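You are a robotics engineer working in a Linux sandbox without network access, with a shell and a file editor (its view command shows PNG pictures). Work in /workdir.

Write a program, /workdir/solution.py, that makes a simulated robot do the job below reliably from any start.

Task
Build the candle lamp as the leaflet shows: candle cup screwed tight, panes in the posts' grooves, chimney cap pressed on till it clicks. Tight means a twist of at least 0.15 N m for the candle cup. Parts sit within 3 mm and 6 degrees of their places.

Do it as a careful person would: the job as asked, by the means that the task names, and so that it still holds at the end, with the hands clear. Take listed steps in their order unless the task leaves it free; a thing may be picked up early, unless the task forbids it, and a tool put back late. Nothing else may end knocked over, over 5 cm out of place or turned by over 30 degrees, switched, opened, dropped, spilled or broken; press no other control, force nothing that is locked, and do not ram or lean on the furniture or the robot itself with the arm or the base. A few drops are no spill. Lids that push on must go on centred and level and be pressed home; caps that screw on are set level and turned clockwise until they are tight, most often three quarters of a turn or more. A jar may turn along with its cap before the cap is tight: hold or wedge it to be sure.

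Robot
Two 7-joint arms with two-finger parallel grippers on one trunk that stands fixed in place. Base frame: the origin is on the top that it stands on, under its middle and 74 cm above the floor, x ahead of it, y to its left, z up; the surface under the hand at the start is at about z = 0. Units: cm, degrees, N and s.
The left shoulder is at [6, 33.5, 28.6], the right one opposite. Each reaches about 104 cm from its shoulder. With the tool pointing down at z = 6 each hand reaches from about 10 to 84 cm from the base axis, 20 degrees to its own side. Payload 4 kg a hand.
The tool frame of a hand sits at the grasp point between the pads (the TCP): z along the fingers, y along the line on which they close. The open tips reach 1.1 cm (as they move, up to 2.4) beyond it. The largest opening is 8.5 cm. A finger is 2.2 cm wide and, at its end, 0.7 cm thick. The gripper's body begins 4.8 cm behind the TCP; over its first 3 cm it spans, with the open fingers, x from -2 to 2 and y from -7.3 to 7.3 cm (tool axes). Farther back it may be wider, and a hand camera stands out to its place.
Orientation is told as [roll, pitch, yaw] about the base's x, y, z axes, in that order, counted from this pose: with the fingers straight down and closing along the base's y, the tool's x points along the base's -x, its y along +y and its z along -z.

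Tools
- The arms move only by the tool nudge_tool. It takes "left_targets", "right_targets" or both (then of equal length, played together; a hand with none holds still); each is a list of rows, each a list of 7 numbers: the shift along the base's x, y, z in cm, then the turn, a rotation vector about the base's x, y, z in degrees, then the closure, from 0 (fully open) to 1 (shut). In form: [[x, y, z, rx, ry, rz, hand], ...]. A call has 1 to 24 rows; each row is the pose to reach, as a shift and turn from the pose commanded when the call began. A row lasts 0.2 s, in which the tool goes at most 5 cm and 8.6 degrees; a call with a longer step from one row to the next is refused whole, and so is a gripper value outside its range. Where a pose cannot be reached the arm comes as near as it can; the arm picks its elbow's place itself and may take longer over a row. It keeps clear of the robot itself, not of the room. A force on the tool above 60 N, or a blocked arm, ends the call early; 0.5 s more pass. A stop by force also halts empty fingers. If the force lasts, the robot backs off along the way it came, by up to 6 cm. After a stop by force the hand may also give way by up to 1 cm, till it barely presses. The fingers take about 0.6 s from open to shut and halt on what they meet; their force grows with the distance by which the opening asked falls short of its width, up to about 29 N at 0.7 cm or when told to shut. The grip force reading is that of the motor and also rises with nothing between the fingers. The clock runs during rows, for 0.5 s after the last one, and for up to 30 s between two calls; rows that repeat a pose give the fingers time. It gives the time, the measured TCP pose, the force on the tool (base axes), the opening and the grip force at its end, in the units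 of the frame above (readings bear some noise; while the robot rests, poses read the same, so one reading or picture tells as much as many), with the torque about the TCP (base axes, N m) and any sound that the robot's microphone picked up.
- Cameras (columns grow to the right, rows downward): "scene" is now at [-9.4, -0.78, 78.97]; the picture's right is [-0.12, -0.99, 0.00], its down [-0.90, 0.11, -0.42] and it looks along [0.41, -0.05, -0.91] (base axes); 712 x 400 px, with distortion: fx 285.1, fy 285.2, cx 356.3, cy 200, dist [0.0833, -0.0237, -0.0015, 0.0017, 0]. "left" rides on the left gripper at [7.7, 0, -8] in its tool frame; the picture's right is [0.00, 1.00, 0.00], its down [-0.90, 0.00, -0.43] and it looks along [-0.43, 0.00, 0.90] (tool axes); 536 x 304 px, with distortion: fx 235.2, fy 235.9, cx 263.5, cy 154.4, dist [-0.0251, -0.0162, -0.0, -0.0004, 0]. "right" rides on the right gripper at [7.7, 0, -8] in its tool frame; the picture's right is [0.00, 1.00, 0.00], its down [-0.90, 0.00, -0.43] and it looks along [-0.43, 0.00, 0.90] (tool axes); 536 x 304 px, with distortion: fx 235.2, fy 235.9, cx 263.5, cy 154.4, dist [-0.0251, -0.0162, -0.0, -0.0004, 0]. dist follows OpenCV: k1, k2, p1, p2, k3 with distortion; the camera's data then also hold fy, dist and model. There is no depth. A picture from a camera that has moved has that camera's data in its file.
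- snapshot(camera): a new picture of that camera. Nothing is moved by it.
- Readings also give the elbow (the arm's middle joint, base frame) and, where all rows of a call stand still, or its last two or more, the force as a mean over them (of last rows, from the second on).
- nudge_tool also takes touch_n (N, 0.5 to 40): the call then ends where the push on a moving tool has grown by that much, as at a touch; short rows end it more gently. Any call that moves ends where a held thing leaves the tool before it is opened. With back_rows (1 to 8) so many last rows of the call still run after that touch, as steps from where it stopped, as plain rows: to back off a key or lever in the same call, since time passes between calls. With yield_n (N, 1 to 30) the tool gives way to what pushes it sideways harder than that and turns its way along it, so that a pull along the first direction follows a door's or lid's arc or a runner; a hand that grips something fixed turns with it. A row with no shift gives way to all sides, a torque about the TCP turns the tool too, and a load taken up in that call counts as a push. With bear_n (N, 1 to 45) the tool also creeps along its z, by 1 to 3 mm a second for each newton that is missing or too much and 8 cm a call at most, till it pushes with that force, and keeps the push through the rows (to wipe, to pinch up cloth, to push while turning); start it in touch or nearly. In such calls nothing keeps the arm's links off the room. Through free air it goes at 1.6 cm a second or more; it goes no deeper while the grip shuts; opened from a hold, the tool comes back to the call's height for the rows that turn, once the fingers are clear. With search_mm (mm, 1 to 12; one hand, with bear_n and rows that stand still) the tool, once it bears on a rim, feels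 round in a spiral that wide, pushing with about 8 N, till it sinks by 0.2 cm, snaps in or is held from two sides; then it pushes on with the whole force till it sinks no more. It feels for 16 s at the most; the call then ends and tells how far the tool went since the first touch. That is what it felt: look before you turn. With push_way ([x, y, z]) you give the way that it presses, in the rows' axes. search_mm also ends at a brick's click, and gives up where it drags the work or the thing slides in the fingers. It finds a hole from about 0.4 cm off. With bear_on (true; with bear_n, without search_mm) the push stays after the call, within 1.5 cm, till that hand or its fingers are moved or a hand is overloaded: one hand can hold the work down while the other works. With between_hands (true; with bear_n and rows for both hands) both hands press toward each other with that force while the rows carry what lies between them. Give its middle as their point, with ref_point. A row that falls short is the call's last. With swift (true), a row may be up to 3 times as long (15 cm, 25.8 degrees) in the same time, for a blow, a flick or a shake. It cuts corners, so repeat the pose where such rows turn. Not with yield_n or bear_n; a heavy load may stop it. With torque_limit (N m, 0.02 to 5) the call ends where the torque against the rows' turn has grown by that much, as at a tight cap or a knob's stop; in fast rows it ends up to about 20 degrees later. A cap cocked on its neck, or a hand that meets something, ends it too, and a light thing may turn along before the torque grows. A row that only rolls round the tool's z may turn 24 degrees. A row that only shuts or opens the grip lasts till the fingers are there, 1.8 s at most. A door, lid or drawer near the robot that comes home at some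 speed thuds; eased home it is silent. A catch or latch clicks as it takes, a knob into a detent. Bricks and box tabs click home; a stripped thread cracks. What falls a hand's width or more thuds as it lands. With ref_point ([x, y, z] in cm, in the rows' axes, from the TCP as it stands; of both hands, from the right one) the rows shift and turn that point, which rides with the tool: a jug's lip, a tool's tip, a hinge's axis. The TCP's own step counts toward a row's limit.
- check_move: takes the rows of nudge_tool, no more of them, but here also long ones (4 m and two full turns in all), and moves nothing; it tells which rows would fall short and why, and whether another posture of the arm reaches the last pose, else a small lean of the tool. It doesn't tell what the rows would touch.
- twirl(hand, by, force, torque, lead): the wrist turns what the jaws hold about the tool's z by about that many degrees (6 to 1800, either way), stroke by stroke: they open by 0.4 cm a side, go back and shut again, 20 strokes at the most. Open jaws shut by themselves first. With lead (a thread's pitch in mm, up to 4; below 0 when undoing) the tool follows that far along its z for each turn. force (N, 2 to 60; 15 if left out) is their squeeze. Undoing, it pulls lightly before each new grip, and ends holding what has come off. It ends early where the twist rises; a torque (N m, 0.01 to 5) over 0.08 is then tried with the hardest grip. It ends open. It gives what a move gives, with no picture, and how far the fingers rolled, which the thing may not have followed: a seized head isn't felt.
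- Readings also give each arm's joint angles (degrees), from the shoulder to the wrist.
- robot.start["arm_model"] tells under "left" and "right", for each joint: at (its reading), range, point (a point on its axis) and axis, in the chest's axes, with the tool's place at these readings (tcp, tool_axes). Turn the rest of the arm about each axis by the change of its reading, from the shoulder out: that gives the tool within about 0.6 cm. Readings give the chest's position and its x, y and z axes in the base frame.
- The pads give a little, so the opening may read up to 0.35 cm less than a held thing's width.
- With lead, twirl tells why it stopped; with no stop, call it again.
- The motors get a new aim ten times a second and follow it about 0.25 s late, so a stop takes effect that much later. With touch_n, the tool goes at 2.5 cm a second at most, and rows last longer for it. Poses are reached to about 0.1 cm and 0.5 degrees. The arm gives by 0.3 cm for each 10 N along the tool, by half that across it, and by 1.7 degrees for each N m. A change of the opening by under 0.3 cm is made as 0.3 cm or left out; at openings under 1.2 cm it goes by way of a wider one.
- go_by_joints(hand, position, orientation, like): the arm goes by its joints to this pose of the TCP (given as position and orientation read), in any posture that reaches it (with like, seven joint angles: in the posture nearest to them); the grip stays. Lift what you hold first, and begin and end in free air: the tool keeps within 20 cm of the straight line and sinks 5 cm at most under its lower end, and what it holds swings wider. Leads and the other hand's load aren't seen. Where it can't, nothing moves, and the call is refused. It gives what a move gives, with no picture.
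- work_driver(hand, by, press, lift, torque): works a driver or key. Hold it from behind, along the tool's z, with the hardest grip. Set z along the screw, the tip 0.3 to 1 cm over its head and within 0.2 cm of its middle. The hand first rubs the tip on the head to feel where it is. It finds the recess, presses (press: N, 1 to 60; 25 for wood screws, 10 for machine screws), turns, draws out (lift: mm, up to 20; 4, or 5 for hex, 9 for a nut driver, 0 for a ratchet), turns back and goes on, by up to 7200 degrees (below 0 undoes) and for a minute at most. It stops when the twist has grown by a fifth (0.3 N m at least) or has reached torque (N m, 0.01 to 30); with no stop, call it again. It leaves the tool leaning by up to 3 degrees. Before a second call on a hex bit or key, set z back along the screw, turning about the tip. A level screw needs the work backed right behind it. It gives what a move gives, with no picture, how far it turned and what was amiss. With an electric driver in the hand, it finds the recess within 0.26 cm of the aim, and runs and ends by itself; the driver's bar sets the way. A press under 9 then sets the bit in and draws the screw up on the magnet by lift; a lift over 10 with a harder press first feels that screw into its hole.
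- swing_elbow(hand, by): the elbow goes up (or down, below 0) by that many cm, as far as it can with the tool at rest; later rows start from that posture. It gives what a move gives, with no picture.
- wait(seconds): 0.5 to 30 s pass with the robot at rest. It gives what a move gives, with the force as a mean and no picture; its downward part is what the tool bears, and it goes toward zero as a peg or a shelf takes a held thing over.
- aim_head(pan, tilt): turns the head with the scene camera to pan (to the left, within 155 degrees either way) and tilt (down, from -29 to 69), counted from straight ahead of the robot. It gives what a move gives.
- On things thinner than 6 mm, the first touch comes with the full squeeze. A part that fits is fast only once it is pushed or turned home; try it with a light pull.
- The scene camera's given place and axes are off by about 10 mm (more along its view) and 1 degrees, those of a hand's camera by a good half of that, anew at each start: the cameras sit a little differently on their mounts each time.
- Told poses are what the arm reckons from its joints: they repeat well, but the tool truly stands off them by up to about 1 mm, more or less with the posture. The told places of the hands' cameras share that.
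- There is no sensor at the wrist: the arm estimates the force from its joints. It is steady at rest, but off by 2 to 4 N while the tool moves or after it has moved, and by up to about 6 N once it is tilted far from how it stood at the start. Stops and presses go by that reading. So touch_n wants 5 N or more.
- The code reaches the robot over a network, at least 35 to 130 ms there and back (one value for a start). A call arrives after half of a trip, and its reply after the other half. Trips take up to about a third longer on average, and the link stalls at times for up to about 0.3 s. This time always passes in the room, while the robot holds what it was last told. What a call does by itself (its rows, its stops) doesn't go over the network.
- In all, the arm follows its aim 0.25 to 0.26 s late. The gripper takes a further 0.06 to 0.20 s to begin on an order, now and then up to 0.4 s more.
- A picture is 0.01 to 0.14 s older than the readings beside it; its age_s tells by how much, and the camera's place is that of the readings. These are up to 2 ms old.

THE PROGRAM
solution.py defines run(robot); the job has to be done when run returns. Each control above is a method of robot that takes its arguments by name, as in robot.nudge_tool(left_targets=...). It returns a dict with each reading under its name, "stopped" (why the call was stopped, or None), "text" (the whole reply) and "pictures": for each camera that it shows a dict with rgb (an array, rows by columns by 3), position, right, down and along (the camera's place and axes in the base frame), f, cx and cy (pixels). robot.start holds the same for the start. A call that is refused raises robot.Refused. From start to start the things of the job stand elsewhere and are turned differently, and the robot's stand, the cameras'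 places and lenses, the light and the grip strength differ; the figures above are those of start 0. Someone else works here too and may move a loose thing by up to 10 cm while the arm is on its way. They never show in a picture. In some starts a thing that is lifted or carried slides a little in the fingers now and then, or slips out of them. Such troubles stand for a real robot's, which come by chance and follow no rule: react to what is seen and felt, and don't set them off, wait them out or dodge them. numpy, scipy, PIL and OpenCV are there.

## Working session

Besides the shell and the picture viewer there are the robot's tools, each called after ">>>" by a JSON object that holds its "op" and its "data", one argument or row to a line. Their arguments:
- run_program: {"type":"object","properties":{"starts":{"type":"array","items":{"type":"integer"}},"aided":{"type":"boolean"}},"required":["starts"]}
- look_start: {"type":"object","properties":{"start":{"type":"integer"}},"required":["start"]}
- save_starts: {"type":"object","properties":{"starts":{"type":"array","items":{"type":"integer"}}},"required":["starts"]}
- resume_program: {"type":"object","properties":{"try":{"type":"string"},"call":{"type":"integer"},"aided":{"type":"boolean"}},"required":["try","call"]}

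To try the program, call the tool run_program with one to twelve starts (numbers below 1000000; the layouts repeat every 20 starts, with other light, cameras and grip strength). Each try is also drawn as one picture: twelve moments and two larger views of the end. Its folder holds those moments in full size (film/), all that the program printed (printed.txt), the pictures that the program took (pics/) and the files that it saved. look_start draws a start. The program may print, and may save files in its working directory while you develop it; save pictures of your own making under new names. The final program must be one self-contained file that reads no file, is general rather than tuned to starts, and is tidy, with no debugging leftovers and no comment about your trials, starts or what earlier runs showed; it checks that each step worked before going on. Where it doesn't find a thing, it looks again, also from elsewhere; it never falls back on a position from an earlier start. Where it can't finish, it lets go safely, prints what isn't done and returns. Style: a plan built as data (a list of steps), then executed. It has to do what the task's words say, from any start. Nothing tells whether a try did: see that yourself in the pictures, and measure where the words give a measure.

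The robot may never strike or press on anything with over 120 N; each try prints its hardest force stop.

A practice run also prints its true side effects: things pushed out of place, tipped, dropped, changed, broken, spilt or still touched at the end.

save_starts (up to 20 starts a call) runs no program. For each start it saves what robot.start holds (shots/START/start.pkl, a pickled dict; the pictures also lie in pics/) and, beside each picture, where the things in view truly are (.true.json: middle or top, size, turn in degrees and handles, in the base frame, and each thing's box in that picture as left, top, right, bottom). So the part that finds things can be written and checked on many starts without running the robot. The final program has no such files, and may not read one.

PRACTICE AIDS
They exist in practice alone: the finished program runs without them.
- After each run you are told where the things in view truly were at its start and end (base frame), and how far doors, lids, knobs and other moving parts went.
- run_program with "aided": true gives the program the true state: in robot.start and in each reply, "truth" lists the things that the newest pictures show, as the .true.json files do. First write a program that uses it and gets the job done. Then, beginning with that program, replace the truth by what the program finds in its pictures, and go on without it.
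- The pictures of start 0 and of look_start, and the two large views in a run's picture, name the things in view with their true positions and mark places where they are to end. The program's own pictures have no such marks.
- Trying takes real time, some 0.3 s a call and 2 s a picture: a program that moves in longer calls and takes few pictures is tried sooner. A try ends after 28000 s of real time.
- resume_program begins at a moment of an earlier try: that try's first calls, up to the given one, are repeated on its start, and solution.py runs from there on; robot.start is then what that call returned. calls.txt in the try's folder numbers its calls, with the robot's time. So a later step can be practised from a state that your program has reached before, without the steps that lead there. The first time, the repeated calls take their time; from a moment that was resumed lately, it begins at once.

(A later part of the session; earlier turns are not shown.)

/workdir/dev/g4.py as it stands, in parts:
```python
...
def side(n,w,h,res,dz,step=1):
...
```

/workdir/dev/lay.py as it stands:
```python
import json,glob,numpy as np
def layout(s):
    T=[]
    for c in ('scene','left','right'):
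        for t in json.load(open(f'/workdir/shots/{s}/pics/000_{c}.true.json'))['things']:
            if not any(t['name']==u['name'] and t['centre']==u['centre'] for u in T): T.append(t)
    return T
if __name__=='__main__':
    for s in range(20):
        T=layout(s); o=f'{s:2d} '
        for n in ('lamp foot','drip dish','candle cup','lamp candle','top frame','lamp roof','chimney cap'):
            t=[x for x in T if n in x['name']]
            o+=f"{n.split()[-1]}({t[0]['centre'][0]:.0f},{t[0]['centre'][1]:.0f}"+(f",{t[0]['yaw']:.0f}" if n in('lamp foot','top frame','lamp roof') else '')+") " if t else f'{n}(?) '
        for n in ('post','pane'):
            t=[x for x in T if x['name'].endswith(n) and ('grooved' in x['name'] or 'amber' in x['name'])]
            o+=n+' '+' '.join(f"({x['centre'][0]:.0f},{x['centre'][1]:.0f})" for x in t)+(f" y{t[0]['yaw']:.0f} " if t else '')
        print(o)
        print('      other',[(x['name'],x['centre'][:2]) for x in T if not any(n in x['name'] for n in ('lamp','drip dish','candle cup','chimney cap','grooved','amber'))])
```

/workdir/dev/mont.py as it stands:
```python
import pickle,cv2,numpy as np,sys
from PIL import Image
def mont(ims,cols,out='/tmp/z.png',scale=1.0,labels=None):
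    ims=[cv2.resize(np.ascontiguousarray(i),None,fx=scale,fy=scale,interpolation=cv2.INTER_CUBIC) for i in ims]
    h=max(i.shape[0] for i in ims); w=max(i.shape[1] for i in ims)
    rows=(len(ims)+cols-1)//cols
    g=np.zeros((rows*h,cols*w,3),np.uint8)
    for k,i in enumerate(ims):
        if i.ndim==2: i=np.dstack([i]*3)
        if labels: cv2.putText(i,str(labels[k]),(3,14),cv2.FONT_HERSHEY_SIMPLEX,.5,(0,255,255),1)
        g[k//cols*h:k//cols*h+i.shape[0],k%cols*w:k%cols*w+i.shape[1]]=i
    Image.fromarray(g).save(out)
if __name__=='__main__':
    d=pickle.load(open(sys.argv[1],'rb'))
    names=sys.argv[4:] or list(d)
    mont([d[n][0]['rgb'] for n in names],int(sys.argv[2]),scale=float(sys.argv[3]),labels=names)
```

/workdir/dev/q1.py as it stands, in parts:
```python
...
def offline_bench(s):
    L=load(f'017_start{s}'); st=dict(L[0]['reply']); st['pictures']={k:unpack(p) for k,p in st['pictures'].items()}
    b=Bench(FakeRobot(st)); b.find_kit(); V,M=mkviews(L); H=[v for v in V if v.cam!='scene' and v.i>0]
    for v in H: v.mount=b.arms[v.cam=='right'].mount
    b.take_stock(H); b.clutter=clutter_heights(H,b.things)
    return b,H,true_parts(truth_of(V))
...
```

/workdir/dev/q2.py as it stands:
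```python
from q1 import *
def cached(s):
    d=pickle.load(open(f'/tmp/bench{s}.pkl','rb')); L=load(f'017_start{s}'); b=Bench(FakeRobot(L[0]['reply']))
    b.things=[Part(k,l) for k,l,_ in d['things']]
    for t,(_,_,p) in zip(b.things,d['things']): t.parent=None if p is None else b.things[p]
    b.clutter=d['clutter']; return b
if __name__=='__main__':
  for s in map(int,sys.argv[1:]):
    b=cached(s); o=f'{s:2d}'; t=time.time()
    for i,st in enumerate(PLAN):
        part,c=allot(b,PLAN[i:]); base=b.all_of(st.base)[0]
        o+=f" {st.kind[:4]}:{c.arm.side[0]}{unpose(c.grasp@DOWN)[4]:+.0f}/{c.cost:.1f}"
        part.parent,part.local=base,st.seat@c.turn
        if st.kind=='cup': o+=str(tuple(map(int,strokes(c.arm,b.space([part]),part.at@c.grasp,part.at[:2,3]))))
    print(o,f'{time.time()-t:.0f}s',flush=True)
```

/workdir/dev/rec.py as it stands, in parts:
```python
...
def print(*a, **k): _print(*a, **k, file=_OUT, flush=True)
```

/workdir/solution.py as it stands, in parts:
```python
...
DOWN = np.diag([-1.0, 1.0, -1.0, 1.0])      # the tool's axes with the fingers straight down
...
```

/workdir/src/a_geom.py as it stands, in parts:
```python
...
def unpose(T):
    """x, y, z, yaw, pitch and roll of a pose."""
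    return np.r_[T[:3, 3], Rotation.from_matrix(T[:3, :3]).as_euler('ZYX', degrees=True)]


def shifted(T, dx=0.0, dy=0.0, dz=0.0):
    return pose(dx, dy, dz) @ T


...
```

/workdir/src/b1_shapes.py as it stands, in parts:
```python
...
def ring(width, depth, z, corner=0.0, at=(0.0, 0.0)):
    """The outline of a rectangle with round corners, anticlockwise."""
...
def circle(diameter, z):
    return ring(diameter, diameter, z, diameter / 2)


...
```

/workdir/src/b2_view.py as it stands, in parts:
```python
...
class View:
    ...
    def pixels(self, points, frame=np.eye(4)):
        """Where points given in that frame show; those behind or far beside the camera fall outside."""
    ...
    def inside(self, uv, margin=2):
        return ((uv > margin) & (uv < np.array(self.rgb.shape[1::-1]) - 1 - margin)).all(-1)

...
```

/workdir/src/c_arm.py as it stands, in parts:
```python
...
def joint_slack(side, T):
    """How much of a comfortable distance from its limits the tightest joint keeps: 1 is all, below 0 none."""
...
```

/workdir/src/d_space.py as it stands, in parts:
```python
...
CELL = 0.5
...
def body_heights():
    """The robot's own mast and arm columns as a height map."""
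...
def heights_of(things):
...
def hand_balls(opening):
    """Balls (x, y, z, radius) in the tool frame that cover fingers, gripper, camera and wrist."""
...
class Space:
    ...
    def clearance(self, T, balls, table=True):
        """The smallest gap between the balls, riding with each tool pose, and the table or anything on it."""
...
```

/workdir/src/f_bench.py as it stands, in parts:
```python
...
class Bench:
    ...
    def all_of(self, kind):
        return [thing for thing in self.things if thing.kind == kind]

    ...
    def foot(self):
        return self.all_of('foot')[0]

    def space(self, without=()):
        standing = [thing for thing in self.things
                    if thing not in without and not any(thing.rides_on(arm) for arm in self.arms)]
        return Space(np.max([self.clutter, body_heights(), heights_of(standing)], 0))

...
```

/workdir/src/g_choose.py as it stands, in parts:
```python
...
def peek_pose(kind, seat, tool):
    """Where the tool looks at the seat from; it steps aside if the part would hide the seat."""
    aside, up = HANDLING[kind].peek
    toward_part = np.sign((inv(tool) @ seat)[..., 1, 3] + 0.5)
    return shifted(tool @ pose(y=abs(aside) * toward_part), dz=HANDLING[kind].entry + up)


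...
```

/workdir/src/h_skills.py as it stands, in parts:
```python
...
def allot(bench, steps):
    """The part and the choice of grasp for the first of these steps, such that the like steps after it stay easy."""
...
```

```bash
cd /workdir && cat src/e_find.py
```

```text
# ---------------------------------------------------------------- finding the parts

TONES = {       # the least and the most brightness, redness and yellowness, against the table's
    'wood': ((-0.35, 0.085, 0.19), (0.8, 0.25, 0.45)),
    'rack': ((-1.3, 0.05, -0.1), (0.22, 0.8, 1.5)),
    'brass': ((-1.3, -0.2, 0.4), (1.3, 0.25, 1.3)),
    'gleam': ((0.5, -0.4, -0.1), (1.5, 0.12, 1.3)),
    'white': ((0.32, -0.3, -0.2), (1.5, 0.0, 0.12)),
    'grey': ((-1.1, -0.2, -0.35), (0.35, -0.035, 0.0)),
    'table': ((-1.1, -0.045, -0.1), (0.42, 0.055, 0.13)),
}
LOOKS = {       # tones, the height at which they are looked for, outline there, symmetry
    'foot': (['wood'], 2.0, ring(11.4, 11.4, 0), 90),
    'frame': (['wood'], 1.2, ring(11.4, 11.4, 0), 90),
    'post rack': (['rack'], 2.4, ring(19, 7.5, 0), 180),
    'pane rack': (['rack'], 2.8, ring(20, 9, 0), 180),
    'roof': (['grey'], 1.0, ring(12.4, 12.4, 0), 90),
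    'candle': (['white'], 4.6, circle(2.0, 0), 0),
    'cap': (['brass', 'gleam'], 1.3, circle(4.4, 0), 0),
    'dish': (['brass', 'gleam'], 0.7, circle(4.5, 0), 0),
    'cup': (['brass', 'gleam'], 2.6, circle(2.7, 0), 0),
}


def likeness(tones, names):
    """From 0 to 1: how much each pixel has one of these tones."""
    soft = np.array([0.15, 0.03, 0.05], np.float32)
    return np.max([np.clip(np.minimum(tones - TONES[name][0], TONES[name][1] - tones) / soft + 0.5, 0, 1).prod(-1)
                   for name in names], 0).astype(np.float32)


def measure_table(views):
    """Tells each camera the colour that the table has in its pictures."""
    for mount in {view.mount for view in views}:
        samples = []
        for view in views:
            if view.mount is mount:
                image, seen = view.from_above(view.rgb.astype(np.float32), 0, view.covered_by([]))
                samples.append(image[seen & (MAP_X > 2) & (MAP_X < 45)])
        samples = np.vstack(samples)
        hues = tones_of(samples, np.median(samples, 0))[:, 1:] / [0.02, 0.04]
        close = norm(hues[::len(hues) // 100 + 1, None] - hues) < 1
        mount.table = np.median(samples[close[close.sum(1).argmax()]], 0)


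def tone_map(views, names, z, things=()):
    """For each map cell: how much it has these tones at this height, and how many views show it."""
    total, count = np.zeros(MAP_X.shape, np.float32), np.zeros(MAP_X.shape, np.float32)
    for view in views:
        image, seen = view.from_above(likeness(view.tones, names), z, view.covered_by(list(things)))
        total, count = total + image * seen, count + seen
    return total / (count + 0.2), count


def stencil(outline, yaw, middle):
    """A filter that gives the mean within an outline less that around it; its middle has a weight of its own."""
    size = int((norm(outline).max() + 1.5) / CELL)
    grid = np.stack(np.meshgrid(*[np.arange(-size, size + 1) * CELL] * 2, indexing='ij'), -1)
    outline = carry(pose(yaw=yaw), outline)[:, :2]
    way = unit(np.roll(outline, -1, 0) - outline)
    beyond = ((grid[..., None, :] - outline) * np.c_[way[:, 1], -way[:, 0]]).sum(-1).max(-1)
    within = np.where(beyond < -3.3, middle, 1.0) * (beyond < -0.1)
    around = (beyond > 0.3) & (beyond < 1.4)
    return (within / within.clip(0).sum() - 0.7 * around / around.sum()).astype(np.float32)


def candidates(views, kind, things, region, count=4):
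    """The poses in the region at which the tones best suit this kind of part, each with its merit."""
    names, z, outline, symmetry = LOOKS[kind]
    tones = tone_map(views, names, z, things)[0]
    yaws = np.arange(0, symmetry, 7.5) if symmetry else [0.0]
    middle = {'foot': 5.0, 'frame': -3.0}.get(kind, 1.0)
    merits = np.array([cv2.filter2D(tones, -1, stencil(outline, yaw, middle)) for yaw in yaws]) * region
    for _ in range(count):
        k, i, j = np.unravel_index(merits.argmax(), merits.shape)
        if merits[k, i, j] > 0.25:
            yield pose(MAP_X[i, j], MAP_Y[i, j], 0, yaws[k]), float(merits[k, i, j])
        merits[:, np.hypot(MAP_X - MAP_X[i, j], MAP_Y - MAP_Y[i, j]) < norm(outline).min() + 1] = 0


def on_table(kind, doubt):
    """How unsure the pose of a part is that stands on the table."""
    return [doubt, doubt, 0, 10 * doubt if LOOKS[kind][3] else 0, 0, 0]


def relocate(views, part, others, group, region, doubt=0.4):
    """Puts the part, with the group that it carries, where the views show it standing. False if they do not."""
    best, found, old = 0.25, None, part.local
    symmetry = LOOKS[part.kind][3]
    rival, lead = {'dish': ('cap', -0.1), 'cap': ('dish', 0.1)}.get(part.kind, (None, 0))
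    for where, merit in candidates(views, part.kind, others, region):
        if merit ** 0.5 < best:
            break
        turned = wrap(unpose(where)[3] - unpose(old)[3], symmetry or 360)
        part.local = pose(*where[:3, 3], unpose(old)[3] + turned)
        share = fit(views, others + group, {part: on_table(part.kind, doubt)})
        if share * merit ** 0.5 > best:
            double = Part(rival, where)
            if not rival or share > fit(views, others + [double], {double: on_table(rival, doubt)}) + lead:
                best, found = share * merit ** 0.5, part.local
                print('  found',part.kind,found[:2,3],round(merit,2),round(share,2)) #DEV
    part.local = old if found is None else found
    return found is not None


def find(views, kind, things, region, doubt=0.4):
    """The part of this kind that stands in the region, followed by what it holds; empty if there is none."""
    part = Part(kind, np.eye(4))
    held, places = RACKED.get(kind, (None, []))
    group = [part] + [Part(held, place, part) for place in places]
    return group if relocate(views, part, things, group, region, doubt) else []


def turn_posts(views, things, posts):
    """Turns each post so that its grooves lie where the views show a dark line along a face."""
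    z = np.arange(3.0, 12.1)
    lines = np.stack(np.broadcast_arrays(0.91, np.array([-0.55, 0, 0.55])[:, None], z), -1)
    for post in posts:
        darkness = np.zeros(4)
        for quarter in range(4):
            points = carry(post.at @ pose(yaw=90 * quarter), lines)
            ratios = [0.1] * 4
            for view in views:
                sight = unit((inv(post.at @ pose(0, 0, 8, 90 * quarter)) @ view.at)[:2, 3])
                seen = view.sees(points.reshape(-1, 3), things).reshape(3, -1).all(0)
                if sight[0] > 0.6 and seen.any():
                    grey = np.log(view.colours(view.pixels(points)).sum(-1).clip(0) + 20)
                    ratios += list((np.minimum(grey[0], grey[2]) - grey[1])[seen])
            darkness[quarter] = np.mean(ratios)
        print('   grooves',darkness) #DEV
        post.local = post.local @ pose(yaw=90 * (darkness + np.roll(darkness, -1)).argmax())


def calibrate(views, plates):
    """Finds how the hands' cameras truly sit, from the corners of square plates that many views show."""
    sightings = []
    for plate in plates:
        corners = plate.shape.corners[0]
        for view in views:
            copy = Part(plate.kind, plate.at)
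            if view.sees(carry(plate.at, corners), []).mean() > 0.7:
                if fit([view], [copy], {copy: [1.0, 1.0, 0.8, 3, 0, 0]}) > 0.55:
                    sightings.append((view, plate, corners, view.pixels(corners, copy.at)))
    mounts = list({view.mount: None for view in views})
    first = [plate.local for plate in plates]

    def misses(x):
        for k, mount in enumerate(mounts):
            mount.local = pose(*x[6 * k:6 * k + 6])
        for plate, start, (dx, dy, yaw) in zip(plates, first, x[6 * len(mounts):].reshape(-1, 3)):
            plate.local = start @ pose(dx, dy, 0, yaw)
        return np.concatenate([(view.pixels(corners, plate.at) - uv).ravel() for view, plate, corners, uv in sightings]
                              + [x[:6 * len(mounts)] * 2, x * 0.01])

    misses(least_squares(misses, np.zeros(6 * len(mounts) + 3 * len(plates)), loss='soft_l1').x)


def clutter_heights(views, things):
    """A height map, on the safe side, of all that is on the table besides these things."""
    table, count = tone_map(views, ['table'], 0.5, things)
    explained = cv2.dilate(heights_of(things).astype(np.float32), np.ones((9, 9))) > 0
    explained |= (cv2.dilate(body_heights().astype(np.float32), np.ones((9, 9))) > 0) | (MAP_X < 0)
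    busy = cv2.morphologyEx(((table < 0.2) & ~explained).astype(np.uint8), cv2.MORPH_OPEN, np.ones((4, 4))) > 0
    white = busy & (MAP_X > 25) & (tone_map(views, ['white'], 0.5, things)[0] > 0.3)
    labels, stats = cv2.connectedComponentsWithStats(white.astype(np.uint8))[1:3]
    leaflets = np.maximum.accumulate((labels > 0) & (stats[labels, cv2.CC_STAT_AREA] * CELL ** 2 > 30), 0)
    heights = np.where(leaflets, np.minimum(3.0 * CELL * np.cumsum(leaflets, 0), TALLEST), 18.0 * busy)
    return np.where((count == 0) & ~explained, TALLEST, heights)
```

```bash
cd /workdir && ls /tmp/bench*.pkl; cat dev/q1.py dev/data.py; cat > dev/q3.py <<'E'
from q2 import *
for s in map(int,sys.argv[1:]):
    b=cached(s); print('layout',s,'foot',unpose(b.foot.at)[[0,1,3]])
    for i,st in enumerate(PLAN):
        part,c=allot(b,PLAN[i:]); base=b.all_of(st.base)[0]; how=HANDLING[st.kind]
        if c.cost>1.5:
            sp=b.space([part]); pk=part.at@c.grasp; seat=base.at@st.seat; pt=seat@c.turn@c.grasp
            P=np.array([pk,pk@BACK,shifted(pk,dz=4)]); Q=np.array([pt,pt@BACK,peek_pose(st.kind,seat,pt),shifted(pt,dz=how.entry+1)])
            print(f'  {st.kind:6s}{c.arm.side[0]} lean {unpose(c.grasp@DOWN)[4]:+.0f} cost {c.cost:.1f} at',part.at[:2,3].round(0),'pick slack',joint_slack(c.arm.side,P).min().round(2),'gap',sp.clearance(P,hand_balls(how.width+how.room),False).round(1),'put slack',joint_slack(c.arm.side,Q).min().round(2),'gap',sp.clearance(Q,hand_balls(how.width+1.2),False).round(1))
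        part.parent,part.local=base,st.seat@c.turn
E
cd dev && python3 q3.py 0 1 2 4 10 11 19
```

```text
/tmp/bench0.pkl
/tmp/bench1.pkl
/tmp/bench10.pkl
/tmp/bench11.pkl
/tmp/bench13.pkl
/tmp/bench19.pkl
/tmp/bench2.pkl
/tmp/bench3.pkl
/tmp/bench4.pkl
/tmp/bench5.pkl
/tmp/bench6.pkl
/tmp/bench7.pkl
from lib import *
class FakeRobot:
    def __init__(s,start): s.start=start
def offline_bench(s):
    L=load(f'017_start{s}'); st=dict(L[0]['reply']); st['pictures']={k:unpack(p) for k,p in st['pictures'].items()}
    b=Bench(FakeRobot(st)); b.find_kit(); V,M=mkviews(L); H=[v for v in V if v.cam!='scene' and v.i>0]
    for v in H: v.mount=b.arms[v.cam=='right'].mount
    b.take_stock(H); b.clutter=clutter_heights(H,b.things)
    return b,H,true_parts(truth_of(V))
if __name__=='__main__':
    import io,contextlib
    for s in map(int,sys.argv[1:]):
        with contextlib.redirect_stdout(io.StringIO()): b,H,TP=offline_bench(s)
        ix={id(t):i for i,t in enumerate(b.things)}
        pickle.dump(dict(things=[(t.kind,t.local,ix.get(id(t.parent))) for t in b.things],clutter=b.clutter),open(f'/tmp/bench{s}.pkl','wb'))
        o=''
        for q in TP:
            C=[p for p in b.things if p.kind==q.kind]
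            if not C: o+=f' {q.kind} MISSING'; continue
            p=min(C,key=lambda p:norm((p.at-q.at)[:2,3])); d=(inv(q.at)@p.at)[:2,3]
            o+=f' {q.kind}'+(f'{d[0]:.2f}' if q.kind=='pane' else f'{norm(d):.2f}')
        print(s,o,flush=True)
import pickle, cv2, numpy as np, glob, json, sys
sys.path.insert(0,'/workdir/dev')
from mont import mont
from lay import layout
def unpack(p):
    p=dict(p); p['rgb']=cv2.imdecode(p['rgb'],1); return p
def load(run):
    L=pickle.load(open(f'/workdir/runs/{run}/log.pkl','rb'))
    return L
def pics(L):
    out=[]; last=L[0]['reply']
    for i,e in enumerate(L):
        r=e['reply']
        if 'left_position' in r: last=r
        for k,p in (r.get('pictures') or {}).items():
            out.append(dict(cam=k,pic=unpack(p),state=last,truth=r.get('truth'),i=i,tag=e.get('tag')))
    return out
layout 0 foot [ 32.15  -9.18 -17.35]
  dish  l lean +0 cost 5.9 at [45.  4.] pick slack 1.0 gap [1.4 1.8 1.4] put slack 1.0 gap [-0.1  5.1  3.9  2.2]
  cap   r lean -24 cost 3.2 at [12.  4.] pick slack 1.0 gap [1.5 4.8 2.4] put slack 1.0 gap [0.9 6.8 4.3 1.7]
layout 1 foot [29.47  0.62 -0.19]
  dish  l lean +0 cost 1.7 at [43.  9.] pick slack 1.0 gap [2.6 4.3 3.1] put slack 0.94 gap [0.4 5.  3.8 2.3]
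  cup   l lean +16 cost 4.7 at [ 45. -10.] pick slack 1.0 gap [0.2 0.7 1.4] put slack 1.0 gap [0.8 5.1 4.3 2.5]
  cap   l lean -8 cost 7.8 at [13. -0.] pick slack 0.91 gap [-0.1  0.3  0.6] put slack 1.0 gap [0.8 7.6 4.7 1.9]
layout 2 foot [31.92  2.3   3.12]
  dish  r lean +0 cost 2.4 at [26. 27.] pick slack 1.0 gap [1.  1.1 1. ] put slack 1.0 gap [0.4 4.7 3.5 2.3]
  cup   r lean -16 cost 2.7 at [6. 9.] pick slack 1.0 gap [1.8 4.2 2.1] put slack 1.0 gap [0.8 3.3 2.7 1.8]
  pane  r lean -32 cost 6.1 at [ 45. -12.] pick slack 1.0 gap [0.4 3.8 1.2] put slack 1.0 gap [0.7 2.4 9.4 9.7]
  cap   r lean -16 cost 5.1 at [13.  1.] pick slack 1.0 gap [0.1 0.4 0.1] put slack 1.0 gap [0.8 7.5 4.7 1.9]
layout 4 foot [26.9 -3.  10.7]
  dish  r lean +0 cost 1.9 at [18. 21.] pick slack 1.0 gap [2.  2.4 2.3] put slack 0.74 gap [0.4 6.7 3.9 2.5]
  cup   l lean +0 cost 1.8 at [44. 11.] pick slack 1.0 gap [0.8 2.1 1. ] put slack 1.0 gap [0.9 7.7 4.5 2.6]
  cap   r lean -8 cost 7.3 at [15.  1.] pick slack 0.95 gap [-0.1 -0.1  0.2] put slack 1.0 gap [0.9 7.6 4.7 2. ]
layout 10 foot [ 29.91 -36.8   -6.87]
  dish  l lean +8 cost 2.4 at [ 41. -30.] pick slack 1.0 gap [2.2 2.8 2.5] put slack 1.0 gap [0.4 6.6 4.  2.4]
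  cup   r lean +0 cost 2.0 at [ 44. -37.] pick slack 0.74 gap [1.5 2.9 2.4] put slack 0.17 gap [0.9 7.  4.5 2.6]
  candler lean -8 cost 16.6 at [ 54. -12.] pick slack 1.0 gap [-1.  -0.7 -0.6] put slack 1.0 gap [1.1 7.7 4.3 3.3]
  post  l lean +16 cost 1.6 at [ 23. -26.] pick slack 1.0 gap [1.9 3.1 2.8] put slack 1.0 gap [2.9 7.8 4.2 4.2]
  frame r lean -16 cost 2.2 at [ 11. -50.] pick slack 0.43 gap [4.6 9.6 8.6] put slack 1.0 gap [1.6 6.9 3.4 2.8]
layout 11 foot [ 36.14 -38.92  -8.31]
  dish  l lean +16 cost 3.2 at [ 24. -39.] pick slack 1.0 gap [2.1 2.7 2.9] put slack 1.0 gap [0.5 3.8 2.1 1.2]
  cup   l lean +16 cost 2.7 at [ 14. -24.] pick slack 1.0 gap [1.5 2.9 1.5] put slack 1.0 gap [0.8 4.1 2.7 1.6]
  cap   l lean +32 cost 5.3 at [ 15. -37.] pick slack 1.0 gap [0.7 0.8 0.7] put slack 1.0 gap [0.8 7.1 4.7 1.9]
layout 19 foot [29.31 40.82 -2.64]
  dish  l lean +0 cost 4.3 at [45. 55.] pick slack 0.28 gap [0.8 1.4 0.9] put slack 0.04 gap [0.4 5.  3.9 2.3]
  cup   l lean +0 cost 2.0 at [41. 45.] pick slack 0.66 gap [2.2 5.1 4.1] put slack 0.26 gap [0.9 5.2 3.6 2.6]
  pane  l lean -16 cost 2.8 at [24. 29.] pick slack 0.24 gap [5.8 8.3 6. ] put slack 1.0 gap [1.2 3.4 9.3 9.7]
  frame r lean +24 cost 2.4 at [ 7. 19.] pick slack 1.0 gap [1.9 2.6 2.3] put slack 1.0 gap [1.5 6.5 3.3 3. ]
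  cap   l lean -32 cost 4.4 at [10. 43.] pick slack 0.6 gap [3.5 2.2 3.6] put slack 1.0 gap [0.9 7.1 4.7 2. ]
```

```bash
cd /workdir/dev && cat > q4.py <<'E'
from q2 import *
ims=[]
for s in map(int,sys.argv[1:]):
    b=cached(s); H=np.max([b.clutter,body_heights(),heights_of(b.things)],0)
    im=cv2.applyColorMap((np.sqrt(H/36)*255).astype(np.uint8),cv2.COLORMAP_TURBO)[::-1,::-1]
    j=int((100-b.middle[1]*0-b.foot.at[1,3])/CELL); im=im[20:160,max(0,j-100):j+100]
    im=cv2.resize(im,None,fx=3,fy=3,interpolation=cv2.INTER_NEAREST); cv2.putText(im,str(s),(5,20),0,.7,(255,255,255),2); ims.append(im)
cv2.imwrite('/tmp/maps.png',np.vstack([np.hstack(ims[i:i+2]) for i in range(0,len(ims),2)]))
E
python3 q4.py 1 2 4 10 && cat mont.py lay.py | head -40; ls ../runs/017_start1 ../runs/017_start1/film | head -40
```

```text
import pickle,cv2,numpy as np,sys
from PIL import Image
def mont(ims,cols,out='/tmp/z.png',scale=1.0,labels=None):
    ims=[cv2.resize(np.ascontiguousarray(i),None,fx=scale,fy=scale,interpolation=cv2.INTER_CUBIC) for i in ims]
    h=max(i.shape[0] for i in ims); w=max(i.shape[1] for i in ims)
    rows=(len(ims)+cols-1)//cols
    g=np.zeros((rows*h,cols*w,3),np.uint8)
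    for k,i in enumerate(ims):
        if i.ndim==2: i=np.dstack([i]*3)
        if labels: cv2.putText(i,str(labels[k]),(3,14),cv2.FONT_HERSHEY_SIMPLEX,.5,(0,255,255),1)
        g[k//cols*h:k//cols*h+i.shape[0],k%cols*w:k%cols*w+i.shape[1]]=i
    Image.fromarray(g).save(out)
if __name__=='__main__':
    d=pickle.load(open(sys.argv[1],'rb'))
    names=sys.argv[4:] or list(d)
    mont([d[n][0]['rgb'] for n in names],int(sys.argv[2]),scale=float(sys.argv[3]),labels=names)
import json,glob,numpy as np
def layout(s):
    T=[]
    for c in ('scene','left','right'):
        for t in json.load(open(f'/workdir/shots/{s}/pics/000_{c}.true.json'))['things']:
            if not any(t['name']==u['name'] and t['centre']==u['centre'] for u in T): T.append(t)
    return T
if __name__=='__main__':
    for s in range(20):
        T=layout(s); o=f'{s:2d} '
        for n in ('lamp foot','drip dish','candle cup','lamp candle','top frame','lamp roof','chimney cap'):
            t=[x for x in T if n in x['name']]
            o+=f"{n.split()[-1]}({t[0]['centre'][0]:.0f},{t[0]['centre'][1]:.0f}"+(f",{t[0]['yaw']:.0f}" if n in('lamp foot','top frame','lamp roof') else '')+") " if t else f'{n}(?) '
        for n in ('post','pane'):
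            t=[x for x in T if x['name'].endswith(n) and ('grooved' in x['name'] or 'amber' in x['name'])]
            o+=n+' '+' '.join(f"({x['centre'][0]:.0f},{x['centre'][1]:.0f})" for x in t)+(f" y{t[0]['yaw']:.0f} " if t else '')
        print(o)
        print('      other',[(x['name'],x['centre'][:2]) for x in T if not any(n in x['name'] for n in ('lamp','drip dish','candle cup','chimney cap','grooved','amber'))])
../runs/017_start1:
calls.txt
film
film.png
log.pkl
out.txt
pics
printed.txt
solution.py

../runs/017_start1/film:
00_0s.png
01_5s.png
02_11s.png
03_16s.png
04_24s.png
05_30s.png
06_43s.png
07_48s.png
08_54s.png
09_59s.png
10_70s.png
11_71s.png
```

View /tmp/maps.png

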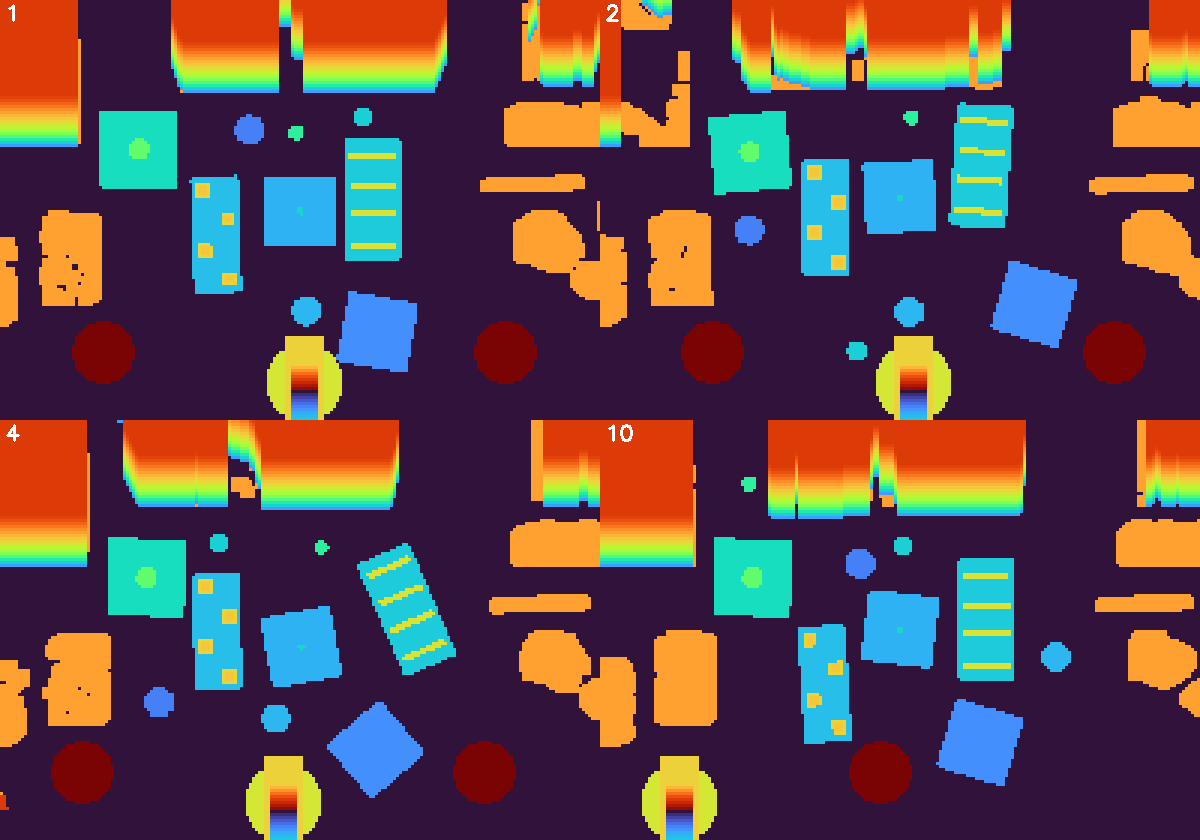

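```bash
cd /workdir/dev && cat > q5.py <<'E'
from q1 import *
import io,contextlib
with contextlib.redirect_stdout(io.StringIO()): b,H,TP=offline_bench(1)
ims=[]
for v in H:
    uv=v.pixels(np.array([[5.,0,8]]))
    if v.inside(uv,20).all():
        im=np.ascontiguousarray(v.rgb.copy()); im=(255*(im/255.)**.6).astype(np.uint8)
        for P in [ring(21,7,14,at=(-1.5,0)),ring(21,7,0,at=(-1.5,0)),circle(13,12)+[1,0,0],circle(13,0)+[1,0,0]]:
            cv2.polylines(im,[v.pixels(P).round().astype(np.int32)],True,(0,255,255),1)
        ims.append(im); print(v.at[:3,3])
mont(ims,2,scale=1.4)
E
python3 q5.py
```

```text
[32.81 -4.84 37.38]
[33.89  7.47 37.43]
[24.13 19.24 37.38]
[33.23 29.42 37.32]
[46.45 -1.09 37.39]
[33.67  8.62 39.  ]
[33.92 -4.99 38.95]
[ 24.49 -16.62  38.97]
[ 32.81 -24.27  38.93]
[47.19  4.94 38.98]
```

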